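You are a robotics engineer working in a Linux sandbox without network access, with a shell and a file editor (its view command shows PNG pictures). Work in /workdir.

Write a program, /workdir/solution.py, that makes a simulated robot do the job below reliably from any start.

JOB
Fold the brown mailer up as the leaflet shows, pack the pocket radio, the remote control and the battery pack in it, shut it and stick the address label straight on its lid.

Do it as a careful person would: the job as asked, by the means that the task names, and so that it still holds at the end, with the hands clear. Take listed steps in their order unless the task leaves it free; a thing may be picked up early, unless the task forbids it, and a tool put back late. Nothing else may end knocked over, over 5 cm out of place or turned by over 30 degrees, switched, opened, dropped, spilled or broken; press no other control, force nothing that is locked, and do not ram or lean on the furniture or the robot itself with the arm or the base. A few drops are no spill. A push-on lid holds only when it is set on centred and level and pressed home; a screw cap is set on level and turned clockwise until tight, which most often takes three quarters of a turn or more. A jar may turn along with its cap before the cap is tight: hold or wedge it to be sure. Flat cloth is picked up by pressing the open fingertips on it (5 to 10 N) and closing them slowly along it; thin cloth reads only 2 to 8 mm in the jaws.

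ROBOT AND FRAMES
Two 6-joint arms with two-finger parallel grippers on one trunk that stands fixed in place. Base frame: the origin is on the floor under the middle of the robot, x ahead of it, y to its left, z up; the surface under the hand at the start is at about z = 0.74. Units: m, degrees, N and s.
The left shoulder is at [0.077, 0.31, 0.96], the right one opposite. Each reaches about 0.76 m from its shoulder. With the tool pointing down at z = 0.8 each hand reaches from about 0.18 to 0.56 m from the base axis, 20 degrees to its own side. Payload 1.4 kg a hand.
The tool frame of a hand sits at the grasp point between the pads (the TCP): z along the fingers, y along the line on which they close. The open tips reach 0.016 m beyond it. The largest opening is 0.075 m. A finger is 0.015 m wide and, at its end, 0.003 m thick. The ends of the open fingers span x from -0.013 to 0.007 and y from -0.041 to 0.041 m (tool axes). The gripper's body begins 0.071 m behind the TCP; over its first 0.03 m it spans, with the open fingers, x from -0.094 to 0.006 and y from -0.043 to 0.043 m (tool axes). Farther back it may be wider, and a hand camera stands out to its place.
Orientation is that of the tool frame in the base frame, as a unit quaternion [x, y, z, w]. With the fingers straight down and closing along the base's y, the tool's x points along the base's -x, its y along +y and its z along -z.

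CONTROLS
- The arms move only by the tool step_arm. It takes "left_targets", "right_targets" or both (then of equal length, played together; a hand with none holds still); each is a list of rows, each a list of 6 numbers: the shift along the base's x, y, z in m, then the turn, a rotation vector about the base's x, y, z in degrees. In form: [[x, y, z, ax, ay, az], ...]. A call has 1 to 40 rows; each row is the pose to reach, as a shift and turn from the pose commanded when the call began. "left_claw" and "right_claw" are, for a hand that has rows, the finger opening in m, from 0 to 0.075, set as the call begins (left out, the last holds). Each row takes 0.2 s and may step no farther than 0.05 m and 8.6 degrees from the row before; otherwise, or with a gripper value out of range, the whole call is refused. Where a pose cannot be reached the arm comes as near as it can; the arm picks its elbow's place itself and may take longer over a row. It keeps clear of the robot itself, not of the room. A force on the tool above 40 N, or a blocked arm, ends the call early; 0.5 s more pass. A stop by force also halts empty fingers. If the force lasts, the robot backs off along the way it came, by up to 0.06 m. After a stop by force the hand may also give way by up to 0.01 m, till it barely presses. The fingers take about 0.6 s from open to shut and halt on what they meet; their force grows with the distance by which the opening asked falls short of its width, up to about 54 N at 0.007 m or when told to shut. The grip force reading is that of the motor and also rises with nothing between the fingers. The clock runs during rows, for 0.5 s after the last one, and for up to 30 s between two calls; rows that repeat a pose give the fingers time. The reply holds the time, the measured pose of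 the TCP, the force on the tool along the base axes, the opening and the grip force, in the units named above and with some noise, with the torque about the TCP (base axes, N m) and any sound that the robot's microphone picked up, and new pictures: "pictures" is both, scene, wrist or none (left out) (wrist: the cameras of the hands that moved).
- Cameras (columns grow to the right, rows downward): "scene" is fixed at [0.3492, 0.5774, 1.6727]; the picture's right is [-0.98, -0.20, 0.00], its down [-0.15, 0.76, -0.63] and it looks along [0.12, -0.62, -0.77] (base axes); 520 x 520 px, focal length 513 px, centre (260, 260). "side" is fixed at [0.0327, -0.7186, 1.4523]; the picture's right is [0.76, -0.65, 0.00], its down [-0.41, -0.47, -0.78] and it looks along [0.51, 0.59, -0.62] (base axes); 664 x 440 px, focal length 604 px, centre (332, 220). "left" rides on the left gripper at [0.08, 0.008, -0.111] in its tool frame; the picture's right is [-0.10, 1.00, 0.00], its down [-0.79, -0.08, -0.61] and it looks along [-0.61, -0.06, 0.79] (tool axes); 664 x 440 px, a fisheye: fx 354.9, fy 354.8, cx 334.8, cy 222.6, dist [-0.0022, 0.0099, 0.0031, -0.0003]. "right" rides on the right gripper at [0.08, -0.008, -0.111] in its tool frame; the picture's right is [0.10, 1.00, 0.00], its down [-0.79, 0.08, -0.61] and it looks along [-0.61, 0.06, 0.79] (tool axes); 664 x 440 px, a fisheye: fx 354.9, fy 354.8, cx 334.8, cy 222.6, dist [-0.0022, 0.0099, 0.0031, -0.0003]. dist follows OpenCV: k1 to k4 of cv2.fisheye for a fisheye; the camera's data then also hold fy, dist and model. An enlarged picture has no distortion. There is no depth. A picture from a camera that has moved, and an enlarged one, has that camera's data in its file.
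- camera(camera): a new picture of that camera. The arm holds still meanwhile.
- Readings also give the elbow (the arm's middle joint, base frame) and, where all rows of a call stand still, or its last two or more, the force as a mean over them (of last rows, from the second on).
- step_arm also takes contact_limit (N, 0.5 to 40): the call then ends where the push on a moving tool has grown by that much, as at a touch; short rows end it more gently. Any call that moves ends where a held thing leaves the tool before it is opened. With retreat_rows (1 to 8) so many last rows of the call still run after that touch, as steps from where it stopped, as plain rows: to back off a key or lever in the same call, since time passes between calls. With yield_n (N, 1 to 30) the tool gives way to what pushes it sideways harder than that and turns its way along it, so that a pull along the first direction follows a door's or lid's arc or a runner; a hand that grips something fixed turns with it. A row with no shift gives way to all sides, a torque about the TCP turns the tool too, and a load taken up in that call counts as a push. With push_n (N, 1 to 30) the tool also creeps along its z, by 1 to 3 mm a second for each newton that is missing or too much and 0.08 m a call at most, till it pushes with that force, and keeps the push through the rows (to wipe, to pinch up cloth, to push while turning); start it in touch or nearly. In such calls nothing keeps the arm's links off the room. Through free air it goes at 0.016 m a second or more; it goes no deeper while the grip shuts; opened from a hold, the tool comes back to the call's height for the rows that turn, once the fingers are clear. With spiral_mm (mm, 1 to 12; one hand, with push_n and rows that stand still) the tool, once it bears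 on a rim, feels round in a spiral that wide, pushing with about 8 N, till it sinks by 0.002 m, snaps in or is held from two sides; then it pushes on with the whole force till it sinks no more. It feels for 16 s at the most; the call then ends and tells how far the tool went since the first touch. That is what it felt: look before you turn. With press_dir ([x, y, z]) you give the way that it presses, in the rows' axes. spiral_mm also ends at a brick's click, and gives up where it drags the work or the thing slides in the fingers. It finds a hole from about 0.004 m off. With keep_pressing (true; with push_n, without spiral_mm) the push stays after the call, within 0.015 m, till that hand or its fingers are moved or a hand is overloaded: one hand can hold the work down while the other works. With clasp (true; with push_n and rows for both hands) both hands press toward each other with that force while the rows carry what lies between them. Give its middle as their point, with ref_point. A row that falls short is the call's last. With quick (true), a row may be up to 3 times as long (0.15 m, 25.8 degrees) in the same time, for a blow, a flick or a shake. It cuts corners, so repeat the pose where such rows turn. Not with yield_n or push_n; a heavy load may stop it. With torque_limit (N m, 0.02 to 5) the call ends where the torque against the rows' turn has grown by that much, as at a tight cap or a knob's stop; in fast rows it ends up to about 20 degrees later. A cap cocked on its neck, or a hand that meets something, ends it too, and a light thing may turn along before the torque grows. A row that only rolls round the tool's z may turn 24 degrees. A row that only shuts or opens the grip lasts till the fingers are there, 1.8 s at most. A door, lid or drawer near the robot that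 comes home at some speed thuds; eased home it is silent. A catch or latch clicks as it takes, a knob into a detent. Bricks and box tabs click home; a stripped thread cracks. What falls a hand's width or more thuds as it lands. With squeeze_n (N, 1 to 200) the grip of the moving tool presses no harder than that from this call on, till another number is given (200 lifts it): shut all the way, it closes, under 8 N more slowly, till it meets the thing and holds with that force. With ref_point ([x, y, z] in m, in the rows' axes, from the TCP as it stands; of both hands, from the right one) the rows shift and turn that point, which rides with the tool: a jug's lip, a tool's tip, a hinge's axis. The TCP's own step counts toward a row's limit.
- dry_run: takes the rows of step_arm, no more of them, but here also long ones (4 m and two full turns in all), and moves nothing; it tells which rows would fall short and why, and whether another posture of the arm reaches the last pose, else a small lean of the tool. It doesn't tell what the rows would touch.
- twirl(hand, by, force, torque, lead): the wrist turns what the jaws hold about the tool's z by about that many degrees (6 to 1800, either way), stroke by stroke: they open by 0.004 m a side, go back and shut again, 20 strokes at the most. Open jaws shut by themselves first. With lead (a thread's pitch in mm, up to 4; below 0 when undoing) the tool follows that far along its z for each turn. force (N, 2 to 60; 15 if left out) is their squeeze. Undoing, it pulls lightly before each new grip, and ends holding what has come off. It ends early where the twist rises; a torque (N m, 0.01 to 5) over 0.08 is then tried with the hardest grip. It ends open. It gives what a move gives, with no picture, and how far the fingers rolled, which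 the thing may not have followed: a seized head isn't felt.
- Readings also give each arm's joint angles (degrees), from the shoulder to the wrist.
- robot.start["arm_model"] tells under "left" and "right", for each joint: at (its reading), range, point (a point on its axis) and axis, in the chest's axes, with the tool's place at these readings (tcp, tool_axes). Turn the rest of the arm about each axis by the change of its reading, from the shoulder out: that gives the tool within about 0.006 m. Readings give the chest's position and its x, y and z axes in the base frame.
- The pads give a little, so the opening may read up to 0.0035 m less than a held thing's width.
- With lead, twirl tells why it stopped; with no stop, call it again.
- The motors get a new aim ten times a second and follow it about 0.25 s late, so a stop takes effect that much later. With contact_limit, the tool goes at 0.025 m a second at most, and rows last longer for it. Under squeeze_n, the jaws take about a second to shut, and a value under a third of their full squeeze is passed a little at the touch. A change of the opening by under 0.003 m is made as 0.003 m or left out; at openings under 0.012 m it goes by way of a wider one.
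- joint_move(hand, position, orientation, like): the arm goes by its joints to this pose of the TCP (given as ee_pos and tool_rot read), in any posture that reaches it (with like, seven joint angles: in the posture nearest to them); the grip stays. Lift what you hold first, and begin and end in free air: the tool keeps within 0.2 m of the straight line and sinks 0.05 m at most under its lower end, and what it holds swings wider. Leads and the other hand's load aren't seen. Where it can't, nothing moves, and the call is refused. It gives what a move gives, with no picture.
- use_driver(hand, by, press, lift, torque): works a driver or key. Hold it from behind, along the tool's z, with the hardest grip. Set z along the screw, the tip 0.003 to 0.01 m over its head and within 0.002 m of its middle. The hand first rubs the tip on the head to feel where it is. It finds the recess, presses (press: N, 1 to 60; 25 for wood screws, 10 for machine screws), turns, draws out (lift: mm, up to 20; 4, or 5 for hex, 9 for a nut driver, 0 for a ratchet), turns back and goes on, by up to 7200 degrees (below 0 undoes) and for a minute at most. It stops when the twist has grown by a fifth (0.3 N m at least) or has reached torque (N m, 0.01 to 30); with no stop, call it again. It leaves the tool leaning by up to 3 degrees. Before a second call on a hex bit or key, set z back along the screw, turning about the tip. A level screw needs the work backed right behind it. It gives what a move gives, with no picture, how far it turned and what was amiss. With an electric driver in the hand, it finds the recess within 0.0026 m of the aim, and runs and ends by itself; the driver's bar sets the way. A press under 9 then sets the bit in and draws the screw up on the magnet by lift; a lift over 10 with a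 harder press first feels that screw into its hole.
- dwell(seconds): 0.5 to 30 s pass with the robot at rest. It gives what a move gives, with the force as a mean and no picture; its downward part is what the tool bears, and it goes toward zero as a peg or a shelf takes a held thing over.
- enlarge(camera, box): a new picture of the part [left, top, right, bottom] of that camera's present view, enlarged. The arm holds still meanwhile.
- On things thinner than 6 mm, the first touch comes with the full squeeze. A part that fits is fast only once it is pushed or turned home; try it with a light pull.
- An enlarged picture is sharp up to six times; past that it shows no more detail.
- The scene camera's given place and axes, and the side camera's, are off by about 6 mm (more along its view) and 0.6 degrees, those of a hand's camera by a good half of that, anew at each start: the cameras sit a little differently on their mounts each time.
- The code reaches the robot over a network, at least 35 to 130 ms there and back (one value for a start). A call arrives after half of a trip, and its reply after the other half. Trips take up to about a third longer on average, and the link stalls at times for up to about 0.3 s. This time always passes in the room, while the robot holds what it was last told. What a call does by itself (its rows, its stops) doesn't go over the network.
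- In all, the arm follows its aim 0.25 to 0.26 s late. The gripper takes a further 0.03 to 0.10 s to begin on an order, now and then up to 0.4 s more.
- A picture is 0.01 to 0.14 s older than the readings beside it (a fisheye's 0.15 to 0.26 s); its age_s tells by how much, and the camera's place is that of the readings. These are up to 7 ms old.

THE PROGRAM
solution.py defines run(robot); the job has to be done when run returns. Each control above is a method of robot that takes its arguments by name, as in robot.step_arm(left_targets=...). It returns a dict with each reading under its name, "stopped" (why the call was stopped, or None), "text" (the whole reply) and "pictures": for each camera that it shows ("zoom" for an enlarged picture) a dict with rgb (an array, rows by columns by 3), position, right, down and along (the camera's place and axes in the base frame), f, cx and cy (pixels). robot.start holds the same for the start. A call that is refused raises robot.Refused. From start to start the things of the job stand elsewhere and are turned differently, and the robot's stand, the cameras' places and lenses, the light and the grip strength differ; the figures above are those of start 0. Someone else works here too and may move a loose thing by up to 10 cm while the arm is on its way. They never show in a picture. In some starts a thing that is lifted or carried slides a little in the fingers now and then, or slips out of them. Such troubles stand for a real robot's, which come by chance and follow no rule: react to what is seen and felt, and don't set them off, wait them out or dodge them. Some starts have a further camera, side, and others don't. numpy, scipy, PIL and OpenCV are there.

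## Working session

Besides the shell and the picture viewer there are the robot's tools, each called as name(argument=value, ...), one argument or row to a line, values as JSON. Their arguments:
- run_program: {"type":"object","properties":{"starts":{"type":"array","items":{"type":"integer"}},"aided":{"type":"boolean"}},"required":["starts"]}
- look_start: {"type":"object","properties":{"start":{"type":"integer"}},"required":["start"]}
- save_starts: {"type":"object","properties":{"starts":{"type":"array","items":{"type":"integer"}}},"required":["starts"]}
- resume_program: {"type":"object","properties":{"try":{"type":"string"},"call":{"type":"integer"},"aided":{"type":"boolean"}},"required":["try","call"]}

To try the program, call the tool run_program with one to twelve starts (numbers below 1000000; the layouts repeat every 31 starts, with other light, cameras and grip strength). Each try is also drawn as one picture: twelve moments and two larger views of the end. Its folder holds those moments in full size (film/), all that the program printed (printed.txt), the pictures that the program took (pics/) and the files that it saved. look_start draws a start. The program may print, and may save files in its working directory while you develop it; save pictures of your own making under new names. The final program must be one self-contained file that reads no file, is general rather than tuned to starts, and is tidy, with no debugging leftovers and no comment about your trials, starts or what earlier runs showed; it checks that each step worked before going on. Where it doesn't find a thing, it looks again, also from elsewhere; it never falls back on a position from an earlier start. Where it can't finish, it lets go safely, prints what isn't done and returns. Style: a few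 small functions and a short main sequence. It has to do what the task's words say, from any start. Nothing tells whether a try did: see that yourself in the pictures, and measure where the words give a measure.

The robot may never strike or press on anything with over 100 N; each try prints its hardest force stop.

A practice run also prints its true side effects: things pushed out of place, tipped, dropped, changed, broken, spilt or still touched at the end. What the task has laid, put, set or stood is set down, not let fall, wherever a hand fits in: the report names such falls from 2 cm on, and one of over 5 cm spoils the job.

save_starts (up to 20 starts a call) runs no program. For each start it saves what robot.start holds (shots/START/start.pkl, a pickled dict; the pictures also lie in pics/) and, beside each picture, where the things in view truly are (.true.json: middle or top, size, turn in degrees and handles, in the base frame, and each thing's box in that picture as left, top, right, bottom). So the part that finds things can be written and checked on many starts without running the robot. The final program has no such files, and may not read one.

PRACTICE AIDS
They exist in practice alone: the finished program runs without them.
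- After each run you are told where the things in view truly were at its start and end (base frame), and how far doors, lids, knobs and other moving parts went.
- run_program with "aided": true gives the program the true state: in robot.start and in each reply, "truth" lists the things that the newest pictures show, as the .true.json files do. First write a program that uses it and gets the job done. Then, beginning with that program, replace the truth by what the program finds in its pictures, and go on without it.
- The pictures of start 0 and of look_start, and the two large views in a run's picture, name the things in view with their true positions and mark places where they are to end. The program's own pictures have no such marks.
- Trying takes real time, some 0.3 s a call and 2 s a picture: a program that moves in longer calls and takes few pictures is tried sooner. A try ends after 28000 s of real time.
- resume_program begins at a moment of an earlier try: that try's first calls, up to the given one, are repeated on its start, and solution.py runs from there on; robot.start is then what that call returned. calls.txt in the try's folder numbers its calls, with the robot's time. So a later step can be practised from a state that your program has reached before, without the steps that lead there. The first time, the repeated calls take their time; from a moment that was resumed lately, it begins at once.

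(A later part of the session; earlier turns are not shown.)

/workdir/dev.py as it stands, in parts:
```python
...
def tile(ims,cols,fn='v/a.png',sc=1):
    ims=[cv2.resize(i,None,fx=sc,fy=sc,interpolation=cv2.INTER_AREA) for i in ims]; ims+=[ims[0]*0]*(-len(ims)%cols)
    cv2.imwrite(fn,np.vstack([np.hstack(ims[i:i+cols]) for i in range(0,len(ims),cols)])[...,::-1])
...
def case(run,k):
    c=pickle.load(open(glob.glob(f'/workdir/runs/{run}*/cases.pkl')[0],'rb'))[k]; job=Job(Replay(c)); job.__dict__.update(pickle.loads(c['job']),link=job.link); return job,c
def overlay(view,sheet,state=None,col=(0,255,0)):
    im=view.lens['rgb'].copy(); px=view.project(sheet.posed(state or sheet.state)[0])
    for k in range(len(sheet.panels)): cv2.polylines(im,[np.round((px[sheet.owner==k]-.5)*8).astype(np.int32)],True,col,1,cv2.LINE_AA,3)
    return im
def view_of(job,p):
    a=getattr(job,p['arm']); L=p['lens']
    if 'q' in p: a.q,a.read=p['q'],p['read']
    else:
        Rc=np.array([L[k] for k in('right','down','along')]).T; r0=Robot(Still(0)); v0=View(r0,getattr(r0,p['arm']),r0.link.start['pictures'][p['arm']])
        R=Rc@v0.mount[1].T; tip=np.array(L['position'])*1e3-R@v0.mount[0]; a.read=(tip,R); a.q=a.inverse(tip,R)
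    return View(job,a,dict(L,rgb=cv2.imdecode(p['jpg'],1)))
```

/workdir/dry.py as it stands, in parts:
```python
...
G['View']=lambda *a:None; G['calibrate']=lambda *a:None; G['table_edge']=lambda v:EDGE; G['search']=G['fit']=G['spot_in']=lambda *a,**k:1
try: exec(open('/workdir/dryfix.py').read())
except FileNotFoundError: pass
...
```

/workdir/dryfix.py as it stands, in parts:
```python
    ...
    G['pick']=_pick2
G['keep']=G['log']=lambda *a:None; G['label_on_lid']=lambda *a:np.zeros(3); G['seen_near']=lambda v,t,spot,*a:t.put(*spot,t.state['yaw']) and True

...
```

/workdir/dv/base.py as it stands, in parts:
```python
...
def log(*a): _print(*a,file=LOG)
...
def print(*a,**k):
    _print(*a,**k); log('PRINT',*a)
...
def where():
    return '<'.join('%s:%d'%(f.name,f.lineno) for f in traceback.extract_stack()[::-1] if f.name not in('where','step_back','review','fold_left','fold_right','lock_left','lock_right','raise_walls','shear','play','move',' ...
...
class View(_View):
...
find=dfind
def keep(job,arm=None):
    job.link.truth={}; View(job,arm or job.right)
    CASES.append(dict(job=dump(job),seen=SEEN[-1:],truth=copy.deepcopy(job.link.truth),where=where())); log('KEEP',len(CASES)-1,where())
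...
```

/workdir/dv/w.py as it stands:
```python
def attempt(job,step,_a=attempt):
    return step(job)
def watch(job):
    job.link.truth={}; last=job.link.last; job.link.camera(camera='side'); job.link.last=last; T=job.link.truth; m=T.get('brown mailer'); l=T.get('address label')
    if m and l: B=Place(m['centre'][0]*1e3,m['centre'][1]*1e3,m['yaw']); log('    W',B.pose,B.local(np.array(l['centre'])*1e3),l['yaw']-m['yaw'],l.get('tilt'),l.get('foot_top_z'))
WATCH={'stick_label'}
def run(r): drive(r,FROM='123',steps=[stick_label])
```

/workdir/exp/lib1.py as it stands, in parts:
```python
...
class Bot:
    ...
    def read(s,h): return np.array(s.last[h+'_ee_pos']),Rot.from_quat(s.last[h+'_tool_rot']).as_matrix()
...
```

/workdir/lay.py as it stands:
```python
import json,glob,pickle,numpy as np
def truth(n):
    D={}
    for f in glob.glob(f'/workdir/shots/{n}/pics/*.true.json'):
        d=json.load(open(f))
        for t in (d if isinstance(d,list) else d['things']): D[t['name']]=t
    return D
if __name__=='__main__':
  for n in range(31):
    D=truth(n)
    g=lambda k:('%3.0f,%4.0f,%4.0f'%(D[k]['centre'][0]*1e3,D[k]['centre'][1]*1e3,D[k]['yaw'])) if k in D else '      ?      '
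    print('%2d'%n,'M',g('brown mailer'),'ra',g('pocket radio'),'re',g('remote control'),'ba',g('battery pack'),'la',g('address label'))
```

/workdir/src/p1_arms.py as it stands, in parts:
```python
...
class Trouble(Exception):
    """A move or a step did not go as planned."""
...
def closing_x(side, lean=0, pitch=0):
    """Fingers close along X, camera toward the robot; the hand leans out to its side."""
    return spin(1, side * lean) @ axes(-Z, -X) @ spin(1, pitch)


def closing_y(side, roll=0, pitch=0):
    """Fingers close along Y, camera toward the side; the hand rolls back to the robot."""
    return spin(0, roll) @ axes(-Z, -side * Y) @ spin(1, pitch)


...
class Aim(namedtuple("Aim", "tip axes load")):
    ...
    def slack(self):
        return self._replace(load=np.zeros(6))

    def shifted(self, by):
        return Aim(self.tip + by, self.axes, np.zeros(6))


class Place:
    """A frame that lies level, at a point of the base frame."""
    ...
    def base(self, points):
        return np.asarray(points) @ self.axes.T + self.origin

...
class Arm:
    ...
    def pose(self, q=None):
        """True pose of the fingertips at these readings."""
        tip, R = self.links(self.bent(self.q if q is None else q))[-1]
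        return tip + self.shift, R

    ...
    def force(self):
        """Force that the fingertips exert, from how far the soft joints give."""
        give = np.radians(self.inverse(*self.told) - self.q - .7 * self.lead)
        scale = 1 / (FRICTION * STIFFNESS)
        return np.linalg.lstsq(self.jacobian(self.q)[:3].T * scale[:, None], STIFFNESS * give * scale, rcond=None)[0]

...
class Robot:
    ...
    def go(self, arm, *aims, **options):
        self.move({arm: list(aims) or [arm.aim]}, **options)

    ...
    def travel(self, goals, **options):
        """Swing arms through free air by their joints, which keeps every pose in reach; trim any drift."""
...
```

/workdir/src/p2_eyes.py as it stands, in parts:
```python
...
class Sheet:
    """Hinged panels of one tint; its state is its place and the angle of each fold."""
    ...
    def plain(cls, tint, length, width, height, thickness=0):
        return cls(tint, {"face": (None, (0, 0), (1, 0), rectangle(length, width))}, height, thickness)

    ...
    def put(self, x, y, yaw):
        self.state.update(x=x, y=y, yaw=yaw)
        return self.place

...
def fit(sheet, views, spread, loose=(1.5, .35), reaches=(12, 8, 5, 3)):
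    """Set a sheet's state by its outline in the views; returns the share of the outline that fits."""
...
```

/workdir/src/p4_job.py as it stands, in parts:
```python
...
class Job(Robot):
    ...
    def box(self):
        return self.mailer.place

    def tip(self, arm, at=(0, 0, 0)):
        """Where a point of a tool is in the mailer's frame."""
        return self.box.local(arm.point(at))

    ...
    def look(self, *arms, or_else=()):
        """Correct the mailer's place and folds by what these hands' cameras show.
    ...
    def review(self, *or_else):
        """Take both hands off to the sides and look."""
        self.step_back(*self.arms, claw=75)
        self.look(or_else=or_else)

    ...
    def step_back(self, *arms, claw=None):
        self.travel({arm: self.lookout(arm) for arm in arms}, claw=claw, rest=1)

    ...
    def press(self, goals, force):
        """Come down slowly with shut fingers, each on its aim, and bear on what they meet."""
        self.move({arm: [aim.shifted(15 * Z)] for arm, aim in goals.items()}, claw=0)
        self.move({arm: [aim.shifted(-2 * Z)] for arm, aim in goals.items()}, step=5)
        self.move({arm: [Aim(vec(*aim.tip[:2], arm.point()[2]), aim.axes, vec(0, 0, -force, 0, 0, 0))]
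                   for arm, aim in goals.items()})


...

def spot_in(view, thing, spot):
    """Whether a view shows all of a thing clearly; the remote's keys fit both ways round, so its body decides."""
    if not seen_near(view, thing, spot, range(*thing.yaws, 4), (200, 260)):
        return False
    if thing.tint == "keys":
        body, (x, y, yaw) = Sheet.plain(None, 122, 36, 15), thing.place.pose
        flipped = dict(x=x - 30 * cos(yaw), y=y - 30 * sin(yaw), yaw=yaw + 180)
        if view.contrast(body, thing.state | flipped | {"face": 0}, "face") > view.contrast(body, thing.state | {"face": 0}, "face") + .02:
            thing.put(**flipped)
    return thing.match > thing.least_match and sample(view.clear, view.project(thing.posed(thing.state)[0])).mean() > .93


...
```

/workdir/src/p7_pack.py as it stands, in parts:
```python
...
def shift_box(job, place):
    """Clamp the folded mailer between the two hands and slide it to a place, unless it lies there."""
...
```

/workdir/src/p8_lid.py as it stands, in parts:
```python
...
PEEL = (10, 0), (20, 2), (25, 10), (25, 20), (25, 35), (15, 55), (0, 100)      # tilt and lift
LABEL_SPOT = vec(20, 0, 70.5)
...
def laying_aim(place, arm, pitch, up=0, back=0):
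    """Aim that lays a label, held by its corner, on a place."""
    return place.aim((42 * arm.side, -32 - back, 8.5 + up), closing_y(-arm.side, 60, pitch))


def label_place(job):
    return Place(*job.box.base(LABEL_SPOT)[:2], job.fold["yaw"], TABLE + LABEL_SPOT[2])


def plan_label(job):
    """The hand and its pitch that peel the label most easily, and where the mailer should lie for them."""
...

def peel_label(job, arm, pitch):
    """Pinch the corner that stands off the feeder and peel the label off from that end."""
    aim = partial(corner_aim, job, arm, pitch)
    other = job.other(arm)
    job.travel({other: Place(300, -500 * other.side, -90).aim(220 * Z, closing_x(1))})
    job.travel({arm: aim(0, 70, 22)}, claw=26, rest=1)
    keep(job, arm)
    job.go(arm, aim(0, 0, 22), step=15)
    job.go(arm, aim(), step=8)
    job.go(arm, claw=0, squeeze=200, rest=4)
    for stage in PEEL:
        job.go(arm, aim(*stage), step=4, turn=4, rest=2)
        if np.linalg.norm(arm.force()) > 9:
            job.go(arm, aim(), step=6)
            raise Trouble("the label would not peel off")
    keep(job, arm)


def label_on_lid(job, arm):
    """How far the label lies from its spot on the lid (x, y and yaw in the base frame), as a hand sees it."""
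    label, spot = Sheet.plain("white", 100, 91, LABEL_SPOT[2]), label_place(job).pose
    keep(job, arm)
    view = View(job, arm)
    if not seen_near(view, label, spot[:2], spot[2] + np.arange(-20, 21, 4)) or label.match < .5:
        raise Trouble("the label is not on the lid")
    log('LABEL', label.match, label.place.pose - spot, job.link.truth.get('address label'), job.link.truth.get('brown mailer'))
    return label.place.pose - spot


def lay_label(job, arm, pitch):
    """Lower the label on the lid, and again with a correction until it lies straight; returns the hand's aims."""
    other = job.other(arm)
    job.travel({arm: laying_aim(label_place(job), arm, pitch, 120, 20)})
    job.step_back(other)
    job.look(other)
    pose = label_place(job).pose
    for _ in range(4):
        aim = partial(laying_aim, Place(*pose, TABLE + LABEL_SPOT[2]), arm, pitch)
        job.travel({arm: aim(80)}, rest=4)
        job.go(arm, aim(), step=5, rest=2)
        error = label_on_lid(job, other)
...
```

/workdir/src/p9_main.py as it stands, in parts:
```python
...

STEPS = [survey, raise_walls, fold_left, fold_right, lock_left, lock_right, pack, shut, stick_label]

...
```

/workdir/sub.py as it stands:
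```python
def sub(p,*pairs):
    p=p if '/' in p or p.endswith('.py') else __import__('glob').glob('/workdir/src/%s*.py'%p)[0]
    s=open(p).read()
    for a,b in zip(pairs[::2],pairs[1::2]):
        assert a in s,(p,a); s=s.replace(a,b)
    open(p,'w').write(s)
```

resume_program(
  try="123_start14",
  call=534,
  aided=true,
)

```text
start 14: the program ran to its end; ended at 828 s after 80 calls; force stops 0; side effects: ml label is still touched; picture: runs/124_start14/film.png
truly, at the start (base frame, m): brown mailer middle [0.376, -0.081, 0.741], turned -82.0 degrees; pocket radio middle [0.334, 0.216, 0.748], turned -82.0 degrees; brown mailer inside top [0.38, -0.08, 0.743], turned -82.0 degrees; remote control middle [0.462, 0.275, 0.748], turned -116.0 degrees; battery pack middle [0.545, 0.192, 0.748], turned -96.0 degrees; address label middle [0.449, -0.428, 0.815], turned -71.0 degrees; brown mailer front wall middle [0.289, -0.093, 0.741], turned to 0.0 degrees (shut 90.0, open 0.0); brown mailer right front ear middle [0.306, -0.21, 0.741], turned to -0.0 degrees (shut 90.0, open 0.0); brown mailer right outer wall middle [0.393, -0.212, 0.741], turned to -0.0 degrees (shut 90.0, open 0.0); brown mailer left front ear middle [0.274, 0.025, 0.741], turned to -0.0 degrees (shut 90.0, open 0.0); brown mailer right wall top middle [0.398, -0.249, 0.741], turned to 0.0 degrees (shut 90.0, open 0.0); brown mailer back wall middle [0.463, -0.069, 0.741], turned to -0.0 degrees (shut 90.0, open 0.0); brown mailer left outer wall middle [0.358, 0.05, 0.741], turned to -0.0 degrees (shut 90.0, open 0.0); brown mailer right back ear middle [0.477, -0.187, 0.741], turned to 0.0 degrees (shut 90.0, open 0.0); brown mailer right inner wall middle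 [0.403, -0.286, 0.741], turned to 0.0 degrees (shut 90.0, open 0.0); brown mailer left wall top middle [0.353, 0.087, 0.741], turned to 0.0 degrees (shut 90.0, open 0.0)
truly, at the end (base frame, m): brown mailer middle [0.425, -0.045, 0.741], turned -83.0 degrees; pocket radio middle [0.432, -0.049, 0.751], turned -83.0 degrees; remote control middle [0.426, -0.054, 0.767], turned 97.0 degrees; battery pack middle [0.39, -0.055, 0.758], turned -83.0 degrees; address label middle [0.429, -0.032, 0.834], turned 92.0 degrees; brown mailer lid middle [0.429, -0.045, 0.825], turned to 72.6 degrees (shut 90.0, open 0.0); brown mailer tuck flap middle [0.362, -0.053, 0.816], turned to 73.1 degrees (shut 90.0, open 0.0); brown mailer front wall middle [0.371, -0.052, 0.775], turned to 89.4 degrees (shut 90.0, open 0.0); brown mailer right lid wing middle [0.432, -0.132, 0.801], turned to 88.8 degrees (shut 90.0, open 0.0); brown mailer right wall top middle [0.436, -0.14, 0.81], turned to 85.8 degrees (shut 90.0, open 0.0); brown mailer left lid wing middle [0.411, 0.041, 0.802], turned to 88.8 degrees (shut 90.0, open 0.0); brown mailer left wall top middle [0.413, 0.049, 0.81], turned to 85.9 degrees (shut 90.0, open 0.0); brown mailer back wall middle [0.478, -0.038, 0.776], turned to 89.6 degrees (shut 90.0, open 0.0); brown mailer left inner wall middle [0.413, 0.045, 0.777], turned to 93.5 degrees (shut 90.0, open 0.0); brown mailer right outer wall middle [0.437, -0.143, 0.776], turned to 89.6 degrees (shut 90.0, open 0.0); brown mailer left front ear middle [0.383, 0.045, 0.774], turned to 89.5 degrees (shut 90.0, open 0.0)
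truly, parts that move: brown mailer front wall turns from 90 (shut) to 0 (open) degrees: 0 at the start, 0 to 91.2 on the way, 89.4 at the end; brown mailer right front ear turns from 90 (shut) to 0 (open) degrees: -0 at the start, -0 to 89.5 on the way, 89.5 at the end; brown mailer right outer wall turns from 90 (shut) to 0 (open) degrees: -0 at the start, -0 to 90.4 on the way, 89.6 at the end; brown mailer left front ear turns from 90 (shut) to 0 (open) degrees: -0 at the start, -0 to 89.5 on the way, 89.5 at the end; brown mailer right wall top turns from 90 (shut) to 0 (open) degrees: 0 at the start, 0 to 85.8 on the way, 85.8 at the end; brown mailer back wall turns from 90 (shut) to 0 (open) degrees: -0 at the start, -0 to 91.1 on the way, 89.6 at the end; brown mailer left outer wall turns from 90 (shut) to 0 (open) degrees: -0 at the start, -0 to 90.4 on the way, 89.6 at the end; brown mailer right back ear turns from 90 (shut) to 0 (open) degrees: 0 at the start, 0 to 89.5 on the way, 89.5 at the end
FAILED 9 stick_label the label is not on the lid
```

```bash
cd /workdir && ./lw 124 0 700 | cut -c1-200
```

```text
STEP 9 stick_label
 #535 find:828 R[414 -47 178]>[416 -47 177] f[0 0 0] s3 |[404 -8 -83] [422.4 -6.5 75] 12.0 0 [0.814, 0.816]
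FIND 0 1 address label [448.8 -433.1 -71.4] [-0.2 -5.1 -0.4]
 #538 stick_label:1774 L[-191 -29 150]>[-190 -28 151] f[0 0 0] s3 R[189 -40 150]>[190 -43 148] f[0 0 1] s1 |[404 -8 -83] [422.4 -6.5 75] 12.0 0 [0.814, 0.816]
LOOK 1 #541 stick_label:1774 m0.90 0.2s [407.7 -9.8 -83.3] > [407.8 -10.3 -83.3] err [3.8 -2.3 -0.3]
 #542 shift_box:1393 L[-140 2 100]>[-140 3 99] f[-1 -1 2] s3 R[140 2 100]>[140 1 100] f[0 0 0] s0 |[404 -8 -83] [422.4 -6.5 75] 12.0 0 [0.814, 0.816]
 #544 shift_box:1394 L[-102 2 36]>[-102 -1 34] f[8 1 -1] s8 R[102 2 36]>[102 2 36] f[-8 1 -1] s9 |[405 -9 -83] [421.2 -7.4 75] 12.0 0 [0.814, 0.816]
 #546 shift_box:1396 L[-102 2 36]>[-102 -2 34] f[9 2 0] s7 R[102 2 36]>[98 1 35] f[-6 -1 1] s6 |[425 1 -69] [409.1 -131.3 75] -2.0 0 [0.814, 0.816]
 #548 shift_box:1397 L[-140 2 100]>[-139 3 101] f[0 0 0] s3 R[140 2 100]>[142 1 100] f[0 0 0] s2 |[426 1 -70] [411 -125.1 75] -1.0 0 [0.814, 0.816]
 #550 shift_box:1398 L[-193 15 150]>[-192 16 150] f[1 0 0] s3 R[174 -83 150]>[174 -83 150] f[0 0 0] s3 |[426 1 -70] [411 -125.1 75] -1.0 0 [0.814, 0.816]
LOOK 2 #553 shift_box:1398 m0.89 0.4s [430 0 -70] > [430.4 -0.1 -70.1] err [4.4 -1.1 -0.1]
 #554 peel_label:1721 L[-515 47 220]>[-516 47 220] f[0 0 0] s2 |[426 1 -70] [411 -125.1 75] -1.0 0 [0.814, 0.816]
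 #556 peel_label:1722 R[454 -186 151]>[455 -186 150] f[-1 -1 0] s2 |[426 1 -70] [411 -125.1 75] -1.0 0 [0.814, 0.816]
KEEP 3 keep:1893
 #559 peel_label:1724 R[454 -186 81]>[454 -187 80] f[0 1 0] s2 |[426 1 -70] [411 -125.1 75] -1.0 0 [0.814, 0.816]
 #561 peel_label:1725 R[455 -164 81]>[453 -165 78] f[-1 -1 1] s4 |[426 1 -70] [411 -125.1 75] -1.0 0 [0.814, 0.816]
 #563 peel_label:1726 R[455 -164 81]>[453 -163 84] f[-1 -1 -1] s2 |[426 1 -70] [411 -125.1 80] -1.0 0 [0.814, 0.826]
 #565 peel_label:1728 R[453 -164 85]>[452 -163 87] f[1 1 -1] s4 |[426 1 -70] [410.1 -124.8 83] -1.0 0 [0.814, 0.831]
 #567 peel_label:1728 R[451 -164 90]>[450 -163 91] f[-1 -2 -1] s4 |[426 1 -70] [409.1 -124.4 86] -2.0 0 [0.815, 0.836]
 #569 peel_label:1728 R[450 -164 100]>[448 -163 98] f[0 -1 0] s2 |[426 1 -70] [407.2 -123.7 90] -2.0 10 [0.815, 0.845]
 #571 peel_label:1728 R[450 -164 110]>[448 -163 108] f[0 -2 0] s1 |[426 1 -70] [408.5 -123.1 95] -2.0 16 [0.815, 0.855]
 #573 peel_label:1728 R[450 -164 125]>[450 -163 124] f[0 -1 0] s1 |[426 1 -70] [412.3 -124.5 103] -1.0 27 [0.815, 0.871]
 #575 peel_label:1728 R[452 -164 141]>[453 -164 142] f[0 -1 0] s4 |[426 1 -70] [419 -132.3 111] 2.0 38 [0.815, 0.888]
 #577 peel_label:1728 R[455 -164 181]>[455 -164 180] f[0 0 0] s3 |[426 1 -70] [416.1 -134.4 159] 4.0 37 [0.867, 0.93]
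KEEP 4 keep:1893
 #580 lay_label:1749 R[62 -52 199]>[63 -54 200] f[-3 4 -2] s5 |[426 1 -70] [23.2 -29.7 174] 7.0 45 [0.877, 0.95]
 #582 lay_label:1750 L[-193 15 150]>[-190 14 151] f[0 0 1] s2 |[426 1 -70] [23.6 -28.8 174] 6.0 44 [0.878, 0.95]
LOOK 5 #584 lay_label:1751 m0.87 0.1s [430.4 -0.1 -70.1] > [429.6 0.1 -70.4] err [3.6 -0.9 -0.4]
 #585 lay_label:1755 R[62 -32 159]>[63 -33 158] f[-1 2 0] s2 |[426 1 -70] [22.6 -8.2 131] 6.0 44 [0.835, 0.907]
 #587 lay_label:1756 R[62 -32 79]>[61 -31 80] f[0 0 0] s3 |[428 2 -70] [19.3 0.4 76] 0.0 2 [0.807, 0.824]
KEEP 6 keep:1893
LABEL 0.9344262295081968 [-0.9 6.5 0.5] {'name': 'address label', 'centre': [0.435, -0.016, 0.816], 'size': [0.1, 0.091, 0.0], 'yaw': -70.0, 'tilt': 2, 'foot_top_z': [0.807, 0.824]} {'name': 'brown ma
 #591 lay_label:1761 R[62 -32 159]>[64 -41 141] f[0 1 4] s4 |[432 0 -71] [19.1 -15.1 123] 0.0 24 [0.842, 0.885]
 #593 lay_label:1755 R[68 -34 159]>[70 -42 141] f[1 -1 4] s4 |[435 -6 -71] [20.1 -15.4 124] -1.0 24 [0.843, 0.886]
 #595 lay_label:1756 R[68 -34 79]>[68 -24 98] f[1 0 2] s5 |[436 -3 -70] [20 2.3 87] -1.0 14 [0.812, 0.842]
KEEP 7 keep:1893
LABEL 0.5454545454545454 [28 -17.2 21.9] {'name': 'address label', 'centre': [0.445, -0.021, 0.827], 'size': [0.1, 0.091, 0.0], 'yaw': -71.0, 'tilt': 14, 'foot_top_z': [0.812, 0.842]} {'name': 'brown 
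 #599 lay_label:1761 R[68 -34 159]>[70 -39 149] f[0 3 5] s6 |[446 -2 -71] [20.3 -23.9 132] 0.0 24 [0.85, 0.893]
 #601 lay_label:1755 R[28 -68 159]>[29 -65 163] f[1 -6 7] s4 |[413 8 -93] [17.6 -10.1 135] 19.0 45 [0.843, 0.907]
 #603 lay_label:1756 R[28 -68 79]>[24 -61 94] f[0 -2 2] s3 |[409 22 -92] [19.9 3.7 84] 0.0 9 [0.812, 0.837]
KEEP 8 keep:1893
LABEL 0.6190476190476191 [-16.4 10.7 -9.1] {'name': 'address label', 'centre': [0.412, 0.002, 0.824], 'size': [0.1, 0.091, 0.0], 'yaw': -92.0, 'tilt': 9, 'foot_top_z': [0.812, 0.837]} {'name': 'brown 
 #607 lay_label:1761 R[28 -68 159]>[30 -75 147] f[0 0 7] s6 |[414 10 -93] [19.9 -16 127] -1.0 26 [0.844, 0.891]
 #609 lay_label:1755 R[50 -51 159]>[52 -53 154] f[1 -1 5] s3 |[376 -25 -88] [8 29.7 120] 69.0 80 [0.817, 0.903]
 #611 lay_label:1756 R[50 -51 79]>[39 -39 109] f[3 -3 1] s5 |[425 -45 -83] [-12.4 5.6 94] 175.0 156 [0.813, 0.854]
KEEP 9 keep:1893
PRINT FAILED 9 stick_label the label is not on the lid
FAILED the label is not on the lid
```

View /workdir/runs/124_start14/film.png

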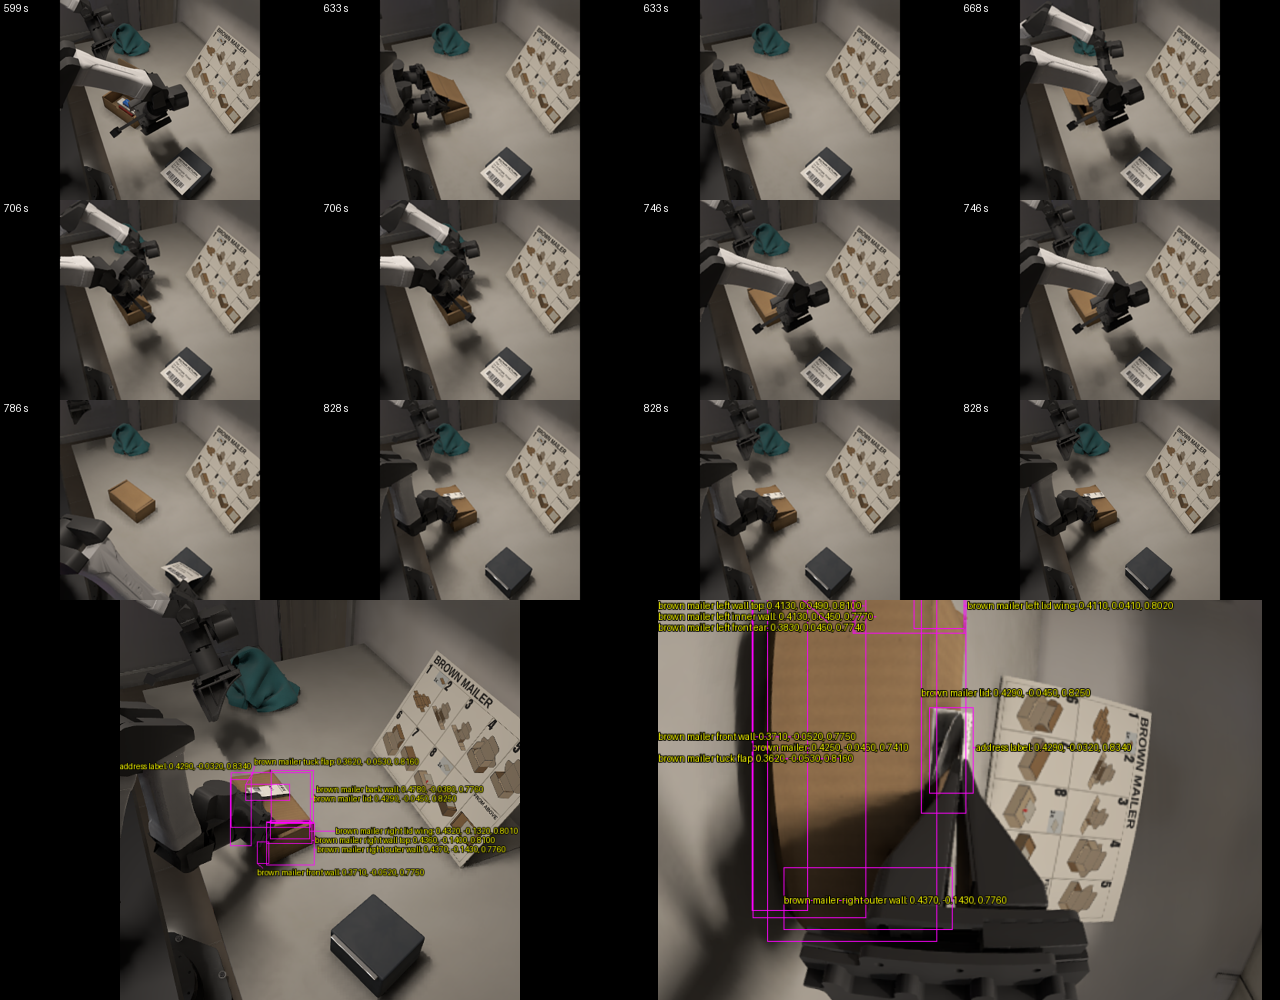

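```bash
cd /workdir && grep -n "def overlay" -A14 dev.py | cut -c1-200; grep -n "def case" -A6 dev.py | cut -c1-200; grep -n "def tile" -A5 dev.py | cut -c1-200; sed -n 1,40p src/p2_eyes.py
```

```text
24:def overlay(view,sheet,state=None,col=(0,255,0)):
25-    im=view.lens['rgb'].copy(); px=view.project(sheet.posed(state or sheet.state)[0])
26-    for k in range(len(sheet.panels)): cv2.polylines(im,[np.round((px[sheet.owner==k]-.5)*8).astype(np.int32)],True,col,1,cv2.LINE_AA,3)
27-    return im
28-def view_of(job,p):
29-    a=getattr(job,p['arm']); L=p['lens']
30-    if 'q' in p: a.q,a.read=p['q'],p['read']
31-    else:
32-        Rc=np.array([L[k] for k in('right','down','along')]).T; r0=Robot(Still(0)); v0=View(r0,getattr(r0,p['arm']),r0.link.start['pictures'][p['arm']])
33-        R=Rc@v0.mount[1].T; tip=np.array(L['position'])*1e3-R@v0.mount[0]; a.read=(tip,R); a.q=a.inverse(tip,R)
34-    return View(job,a,dict(L,rgb=cv2.imdecode(p['jpg'],1)))
22:def case(run,k):
23-    c=pickle.load(open(glob.glob(f'/workdir/runs/{run}*/cases.pkl')[0],'rb'))[k]; job=Job(Replay(c)); job.__dict__.update(pickle.loads(c['job']),link=job.link); return job,c
24-def overlay(view,sheet,state=None,col=(0,255,0)):
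25-    im=view.lens['rgb'].copy(); px=view.project(sheet.posed(state or sheet.state)[0])
26-    for k in range(len(sheet.panels)): cv2.polylines(im,[np.round((px[sheet.owner==k]-.5)*8).astype(np.int32)],True,col,1,cv2.LINE_AA,3)
27-    return im
28-def view_of(job,p):
9:def tile(ims,cols,fn='v/a.png',sc=1):
10-    ims=[cv2.resize(i,None,fx=sc,fy=sc,interpolation=cv2.INTER_AREA) for i in ims]; ims+=[ims[0]*0]*(-len(ims)%cols)
11-    cv2.imwrite(fn,np.vstack([np.hstack(ims[i:i+cols]) for i in range(0,len(ims),cols)])[...,::-1])
12-def saved(run,n):
13-    r,_=start(n); K=pickle.load(open(f'runs/{run}_start{n}/views.pkl','rb')); V=[]
14-    for k in K[:14]:


# ---------------------------------------------------------------- shapes

def rectangle(length, width):
    return [(a * length / 2, b * width / 2) for a, b in ((-1, -1), (1, -1), (1, 1), (-1, 1))]


def mailer_panels():
    """Each panel's parent, a point and the direction of its hinge, and its outline when flat."""
    def both_halves(half):
        return half + [(-x, y) for x, y in half[::-1]]

    ear = [(95, 57), (142, 57.5), (145, 60), (145, 104), (120, 119), (95, 120)]
    panels = {
        "base": (None, (0, 0), (1, 0), rectangle(196.6, 108)),
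        "front": ("base", (0, -54), (-1, 0), both_halves([(3, -112), (7, -114.5), (10, -121.5), (95, -121.5), (95, -54)])),
        "back": ("base", (0, 54), (1, 0), both_halves([(95, 54), (95, 122.2)])),
        "lid": ("back", (0, 122.2), (1, 0), both_halves([(87.3, 122.2), (87.3, 227.4)])),
        "flap": ("lid", (0, 227.4), (1, 0), both_halves([(83, 227.4), (83, 271), (80.5, 280), (74, 286.5), (65, 289)]))}
    right = {
        "front ear": ("front", 95, [(x, -y) for x, y in ear]),
        "back ear": ("back", 95, ear),
        "outer": ("base", 98.3, [(98.3, -55), (166.3, -55), (166.3, 55), (98.3, 55)]),
        "top": ("outer", 166.3, [(166.3, -51.5), (173.1, -51.5), (173.1, 51.5), (166.3, 51.5)]),
        "inner": ("top", 173.1, [(173.1, -51.5), (240, -48.5), (240, 48.5), (173.1, 51.5)]),
        "wing": ("lid", 87.3, [(87.3, 125), (104, 128.5), (120, 138), (135, 151.5), (147, 168), (147, 199), (87.3, 219.5)])}
    for (name, (parent, hinge, outline)), (word, s) in product(right.items(), (("left", -1), ("right", 1))):
        panels[f"{word} {name}"] = (parent if parent in panels else f"{word} {parent}", (s * hinge, 0), (0, -s),
                                    [(s * x, y) for x, y in outline])
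    return panels


class Sheet:
    """Hinged panels of one tint; its state is its place and the angle of each fold."""

    def __init__(self, tint, panels, height, thickness=0.0):
        self.tint, self.panels, self.height, self.thickness = tint, panels, height, thickness
        self.state = dict.fromkeys(["x", "y", "yaw", *panels], 0.0)
        self.doubt, self.yaws, self.least_match = {}, (-180, 0), .3
```

```bash
cd /workdir && cat > /tmp/t1.py <<'E'
from dev import *
job,c=case('124',2); V=[view_of(job,s) for s in c['seen']]; job.fold.update(c['after']); m=c['truth']['brown mailer']
print({k:round(v) for k,v in job.fold.items()})
print(fit(job.mailer,V,{'x':5,'y':5,'yaw':2}),job.box.pose,[v.nudge for v in V])
ims=[overlay(v,job.mailer) for v in V]
for v in V:
    job.fold.update(c['after']); print(fit(job.mailer,[v],{'x':5,'y':5,'yaw':2}),job.box.pose,v.nudge)
job,c=case('124',6); v=view_of(job,c['seen'][0]); l=Sheet.plain('white',100,91,70.5); l.put(*label_place(job).pose); ims.append(overlay(v,l))
job,c=case('124',3); v=view_of(job,c['seen'][0]); ims.append(overlay(v,job.label))
tile(ims,2)
E
python3 /tmp/t1.py
```

```text
{'x': 430, 'y': 0, 'yaw': -70, 'base': 0, 'front': 89, 'back': 89, 'lid': 91, 'flap': 89, 'left front ear': 90, 'right front ear': 90, 'left back ear': 90, 'right back ear': 90, 'left outer': 90, 'right outer': 90, 'left top': 90, 'right top': 90, 'left inner': 90, 'right inner': 90, 'left wing': 86, 'right wing': 86}
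0.8960396039603961 [430.46  -0.18 -70.12] [array([ 0.13, -0.79,  1.71, -0.7 ,  0.12,  0.31]), array([-0.13,  0.8 ,  1.  , -0.43, -0.14, -0.12])]
0.8600583090379009 [429.19   0.53 -70.48] [ 0.11 -0.05  1.62 -0.57 -0.01  0.53]
0.9550561797752809 [429.91  -1.09 -69.49] [ 0.05  0.09  1.39 -0.35 -0.06 -0.39]
```

View /workdir/v/a.png

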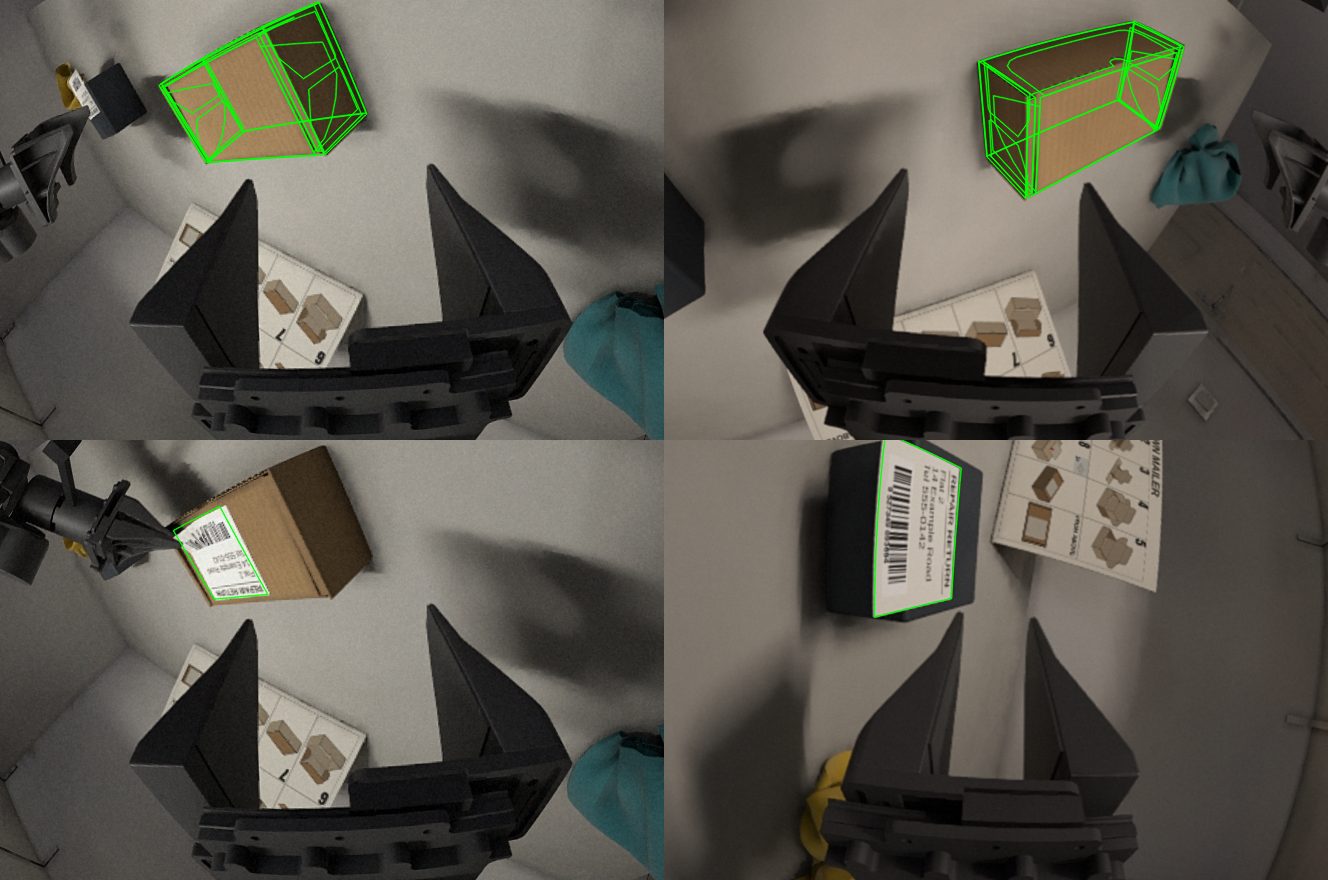

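```bash
cd /workdir && python3 - <<'E'
from sub import sub
p='src/p8_lid.py'; s=open(p).read()
a=s.index("def peel_label")
s=s[:a]+'''def peel_label(job, arm, pitch):
    """Pinch the corner that stands off the feeder and peel the label off from that end."""
    aim, other = partial(corner_aim, job, arm, pitch), job.other(arm)
    job.travel({other: Place(300, -500 * other.side, -90).aim(220 * Z, closing_x(1))})
    job.travel({arm: aim(0, 70, 22)}, claw=26, rest=1)
    if not lies_at(View(job, arm), job.label, job.label.place.pose, 12):
        raise Trouble("the label is not where it was")
    job.go(arm, aim(0, 0, 22), step=15)
    job.go(arm, aim(), step=8)
    job.go(arm, claw=0, squeeze=200, rest=4)
    for stage in PEEL:
        job.go(arm, aim(*stage), step=4, turn=4, rest=2)
        if np.linalg.norm(arm.force()) > 9:
            job.go(arm, aim(), step=6)
            raise Trouble("the label would not peel off")


def label_on_lid(job, arm):
    return lies_at(View(job, arm), Sheet.plain("white", 100, 91, LABEL_SPOT[2]), label_place(job).pose, 25)


def wiping_aim(job, arm, x, y, push=0):
    return label_place(job).aim((x, y, -1), closing_y(arm.side, -5, -38), (0, 0, -push))


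def lay_label(job):
    """Bring the label to the lid and lower it once, since it sticks at a touch; pin it and let it go."""
    if label_on_lid(job, job.left):
        return
    find(job, job.right, {"address label": job.label}, job.label.place.pose[:2])
    arm, pitch, place = plan_label(job)
    other = job.other(arm)
    job.review()
    shift_box(job, place)
    peel_label(job, arm, pitch)

    def held(*shift):
        return laying_aim(label_place(job), arm, pitch, *shift)

    job.travel({arm: held(120, 20)})
    job.step_back(other)
    job.look(other)
    job.travel({arm: held(85)}, rest=4)
    job.go(arm, held(), step=5, rest=2)
    if not label_on_lid(job, other):
        raise Trouble("the label is not on the lid")
    pin = partial(wiping_aim, job, other)
    job.travel({other: pin(-35 * arm.side, 20).shifted(50 * Z)}, claw=0)
    job.press({other: pin(-35 * arm.side, 20)}, 8)
    job.go(other, pin(-5 * arm.side, 20, 8), step=8)
    job.go(arm, claw=8, rest=5)
    job.go(arm, held(0, 32), step=4)
    job.go(arm, held(40, 32), held(80))
    job.go(other, other.aim.slack(), other.aim.shifted(40 * Z), step=12)
    job.review()


def wipe_label(job):
    """Rub the label on, line by line."""
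    arm, spots = job.left, [(x, y) for y, ends in zip(range(38, -39, -19), cycle(((-43, 43), (43, -43)))) for x in ends]
    job.travel({arm: wiping_aim(job, arm, *spots[0]).shifted(50 * Z)}, claw=0)
    job.press({arm: wiping_aim(job, arm, *spots[0])}, 7)
    job.go(arm, *[wiping_aim(job, arm, *spot, 7) for spot in spots], step=10)
    job.go(arm, arm.aim.slack(), arm.aim.shifted(40 * Z), step=12)
    job.review()
    if not label_on_lid(job, arm):
        raise Trouble("the label is not on the lid")
'''
open(p,'w').write(s)
sub('p4','''def spot_in(''','''def lies_at(view, thing, pose, tolerance):
    """Whether a view shows such a thing at that pose, within so many mm and degrees."""
    thing = deepcopy(thing)
    return seen_near(view, thing, pose[:2], pose[2] + np.arange(-12, 13, 4)) and np.abs(thing.place.pose - pose).max() < tolerance


def spot_in(''')
sub('p9','shut, stick_label]','shut, lay_label, wipe_label]')
sub('dryfix.py',"G['label_on_lid']=lambda *a:np.zeros(3);","G['label_on_lid']=lambda job,a:job.tip(job.other(a))[2]<100 or 'wipe' in where(); G['lies_at']=lambda *a:True;")
sub('dv/base.py','def keep(','''_sn=seen_near
def seen_near(view,thing,spot,*a):
    r=_sn(view,thing,spot,*a); log('NEAR',where()[:40],r,thing.place.pose[:2]-spot,round(thing.state['yaw']),'m%.2f'%getattr(thing,'match',0)); return r
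def keep(''')
E
sed -i "s/WATCH={'stick_label'}/WATCH={'wipe_label'}/; s/steps=\[stick_label\]/steps=[lay_label,wipe_label]/" dv/w.py; ./b w; ./dr -later -label | cut -c1-200
```

```text
1938 solution.py
calls 69 rows 819
calls 69 rows 811
lay_label:250 LR n31 0:32 2:32
lay_label:251 LR n31 0:32 2:32
peel_label:205<lay_label:232 rhand:body n1 18:23 | rarm:body n1 18:28
peel_label:206<lay_label:232 rhand:body n1 18:28
lay_label:252 LR n6 22:36 28:36
peel_label:202<lay_label:232 lfing:lid n1 26:4
wipe_label TROUBLE the left arm can't reach [499. n1 26:0
```

resume_program(
  try="123_start14",
  call=534,
  aided=true,
)

```text
start 14: the program ran to its end; ended at 844 s after 63 calls; force stops 0; side effects: none; picture: runs/125_start14/film.png
truly, at the start (base frame, m): brown mailer middle [0.376, -0.081, 0.741], turned -82.0 degrees; pocket radio middle [0.334, 0.216, 0.748], turned -82.0 degrees; brown mailer inside top [0.38, -0.08, 0.743], turned -82.0 degrees; remote control middle [0.462, 0.275, 0.748], turned -116.0 degrees; battery pack middle [0.545, 0.192, 0.748], turned -96.0 degrees; address label middle [0.449, -0.428, 0.815], turned -71.0 degrees; brown mailer front wall middle [0.289, -0.093, 0.741], turned to 0.0 degrees (shut 90.0, open 0.0); brown mailer right front ear middle [0.306, -0.21, 0.741], turned to -0.0 degrees (shut 90.0, open 0.0); brown mailer right outer wall middle [0.393, -0.212, 0.741], turned to -0.0 degrees (shut 90.0, open 0.0); brown mailer left front ear middle [0.274, 0.025, 0.741], turned to -0.0 degrees (shut 90.0, open 0.0); brown mailer right wall top middle [0.398, -0.249, 0.741], turned to 0.0 degrees (shut 90.0, open 0.0); brown mailer back wall middle [0.463, -0.069, 0.741], turned to -0.0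 degrees (shut 90.0, open 0.0); brown mailer left outer wall middle [0.358, 0.05, 0.741], turned to -0.0 degrees (shut 90.0, open 0.0); brown mailer right back ear middle [0.477, -0.187, 0.741], turned to 0.0 degrees (shut 90.0, open 0.0); brown mailer right inner wall middle [0.403, -0.286, 0.741], turned to 0.0 degrees (shut 90.0, open 0.0); brown mailer left wall top middle [0.353, 0.087, 0.741], turned to 0.0 degrees (shut 90.0, open 0.0)
truly, at the end (base frame, m): address label middle [0.428, -0.131, 0.809], turned -64.0 degrees; brown mailer right wall top middle [0.46, -0.2, 0.81], turned to 85.8 degrees (shut 90.0, open 0.0); brown mailer right lid wing middle [0.458, -0.192, 0.782], turned to 89.1 degrees (shut 90.0, open 0.0); brown mailer right front ear middle [0.433, -0.214, 0.774], turned to 89.5 degrees (shut 90.0, open 0.0); brown mailer lid middle [0.417, -0.115, 0.807], turned to 91.4 degrees (shut 90.0, open 0.0); brown mailer right inner wall middle [0.458, -0.197, 0.777], turned to 93.6 degrees (shut 90.0, open 0.0); brown mailer right outer wall middle [0.462, -0.203, 0.776], turned to 89.6 degrees (shut 90.0, open 0.0); brown mailer front wall middle [0.369, -0.14, 0.775], turned to 89.2 degrees (shut 90.0, open 0.0); brown mailer tuck flap middle [0.371, -0.138, 0.774], turned to 88.2 degrees (shut 90.0, open 0.0); brown mailer back wall middle [0.465, -0.091, 0.776], turned to 91.1 degrees (shut 90.0, open 0.0); brown mailer left wall top middle [0.374, -0.03, 0.81], turned to 85.9 degrees (shut 90.0, open 0.0); brown mailer left inner wall middle [0.376, -0.034, 0.777], turned to 93.5 degrees (shut 90.0, open 0.0); brown mailer left outer wall middle [0.373, -0.027, 0.776], turned to 89.6 degrees (shut 90.0, open 0.0); label feeder middle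 [0.485, -0.416, 0.777], turned -71.0 degrees; teal shorts middle [0.589, 0.509, 0.776], its own corners (two of the hem, then the upper outer ends) [[0.539, 0.521, 0.741], [0.545, 0.403, 0.741], [0.655, 0.391, 0.744], [0.677, 0.54, 0.742]], the middle of its top edge [0.609, 0.433, 0.741], 18% lying open; mailer leaflet middle [0.85, -0.119, 0.873], turned -92.0 degrees
truly, parts that move: brown mailer front wall turns from 90 (shut) to 0 (open) degrees: 0 at the start, 0 to 89.4 on the way, 89.2 at the end; brown mailer right front ear turns from 90 (shut) to 0 (open) degrees: -0 at the start, -0 to 89.5 on the way, 89.5 at the end; brown mailer right outer wall turns from 90 (shut) to 0 (open) degrees: -0 at the start, -0 to 90.3 on the way, 89.6 at the end; brown mailer left front ear turns from 90 (shut) to 0 (open) degrees: -0 at the start, -0 to -0 on the way, -0 at the end; brown mailer right wall top turns from 90 (shut) to 0 (open) degrees: 0 at the start, 0 to 85.8 on the way, 85.8 at the end; brown mailer back wall turns from 90 (shut) to 0 (open) degrees: -0 at the start, -0 to 91.1 on the way, 91.1 at the end; brown mailer left outer wall turns from 90 (shut) to 0 (open) degrees: -0 at the start, -0 to 90.4 on the way, 89.6 at the end; brown mailer right back ear turns from 90 (shut) to 0 (open) degrees: 0 at the start, 0 to 0 on the way, 0 at the end
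FAILED 10 wipe_label the mailer does not look as it should
```

```bash
cd /workdir && ./lw 125 575 700 | cut -c1-200; grep NEAR runs/125*/log.txt
```

```text
 #575 lay_label:1776 L[15 20 110]>[15 22 107] f[0 0 1] s3 
 #576 lay_label:1777 L[-193 14 150]>[-193 13 150] f[0 0 1] s2 R[175 -82 150]>[177 -82 151] f[0 0 -1] s5 
LOOK 4 #578 lay_label:1777 m0.86 0.2s [429.8 0.2 -70.4] > [434.6 -9 -70.2] err ?
MARK 10 call 579 t 820.5 real 59 pics 11
STEP 10 wipe_label
 #580 wipe_label:1783 L[-23 38 120]>[-20 38 120] f[0 0 0] s1 
 #582 press:791 L[-23 38 84]>[-21 38 84] f[0 0 0] s1 
 #584 press:792 L[-23 38 68]>[-20 39 74] f[2 0 -3] s4 
 #586 press:793 L[-23 38 74]>[-22 40 73] f[-1 0 -6] s4 
 #588 wipe_label:1785 L[6 -19 70]>[19 -11 73] f[-7 -2 -2] s8 
 #590 wipe_label:1785 L[63 -38 70]>[60 -29 73] f[2 -1 -9] s12 
 #592 wipe_label:1786 L[63 -38 110]>[62 -35 108] f[-1 -1 1] s2 
 #594 wipe_label:1787 L[-193 15 150]>[-194 15 150] f[1 0 0] s1 R[175 -82 150]>[175 -82 151] f[0 0 0] s4 
LOOK 5 #597 wipe_label:1787 m0.11 0.9s [434.6 -9 -70.2] > [434.6 -9 -70.2] err ?
PRINT FAILED 10 wipe_label the mailer does not look as it should
FAILED the mailer does not look as it should

NEAR seen_near:1894<lies_at:813<label_on_lid: True [86.5 84.1] -83 m0.33
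NEAR seen_near:1894<spot_in:818<find:836<lay_ True [-1.6  0.9] -71 m0.89
NEAR seen_near:1894<lies_at:813<peel_label:17 True [-1.1  0.2] -71 m0.98
NEAR seen_near:1894<lies_at:813<label_on_lid: True [-0.3  7.8] -70 m0.90
```

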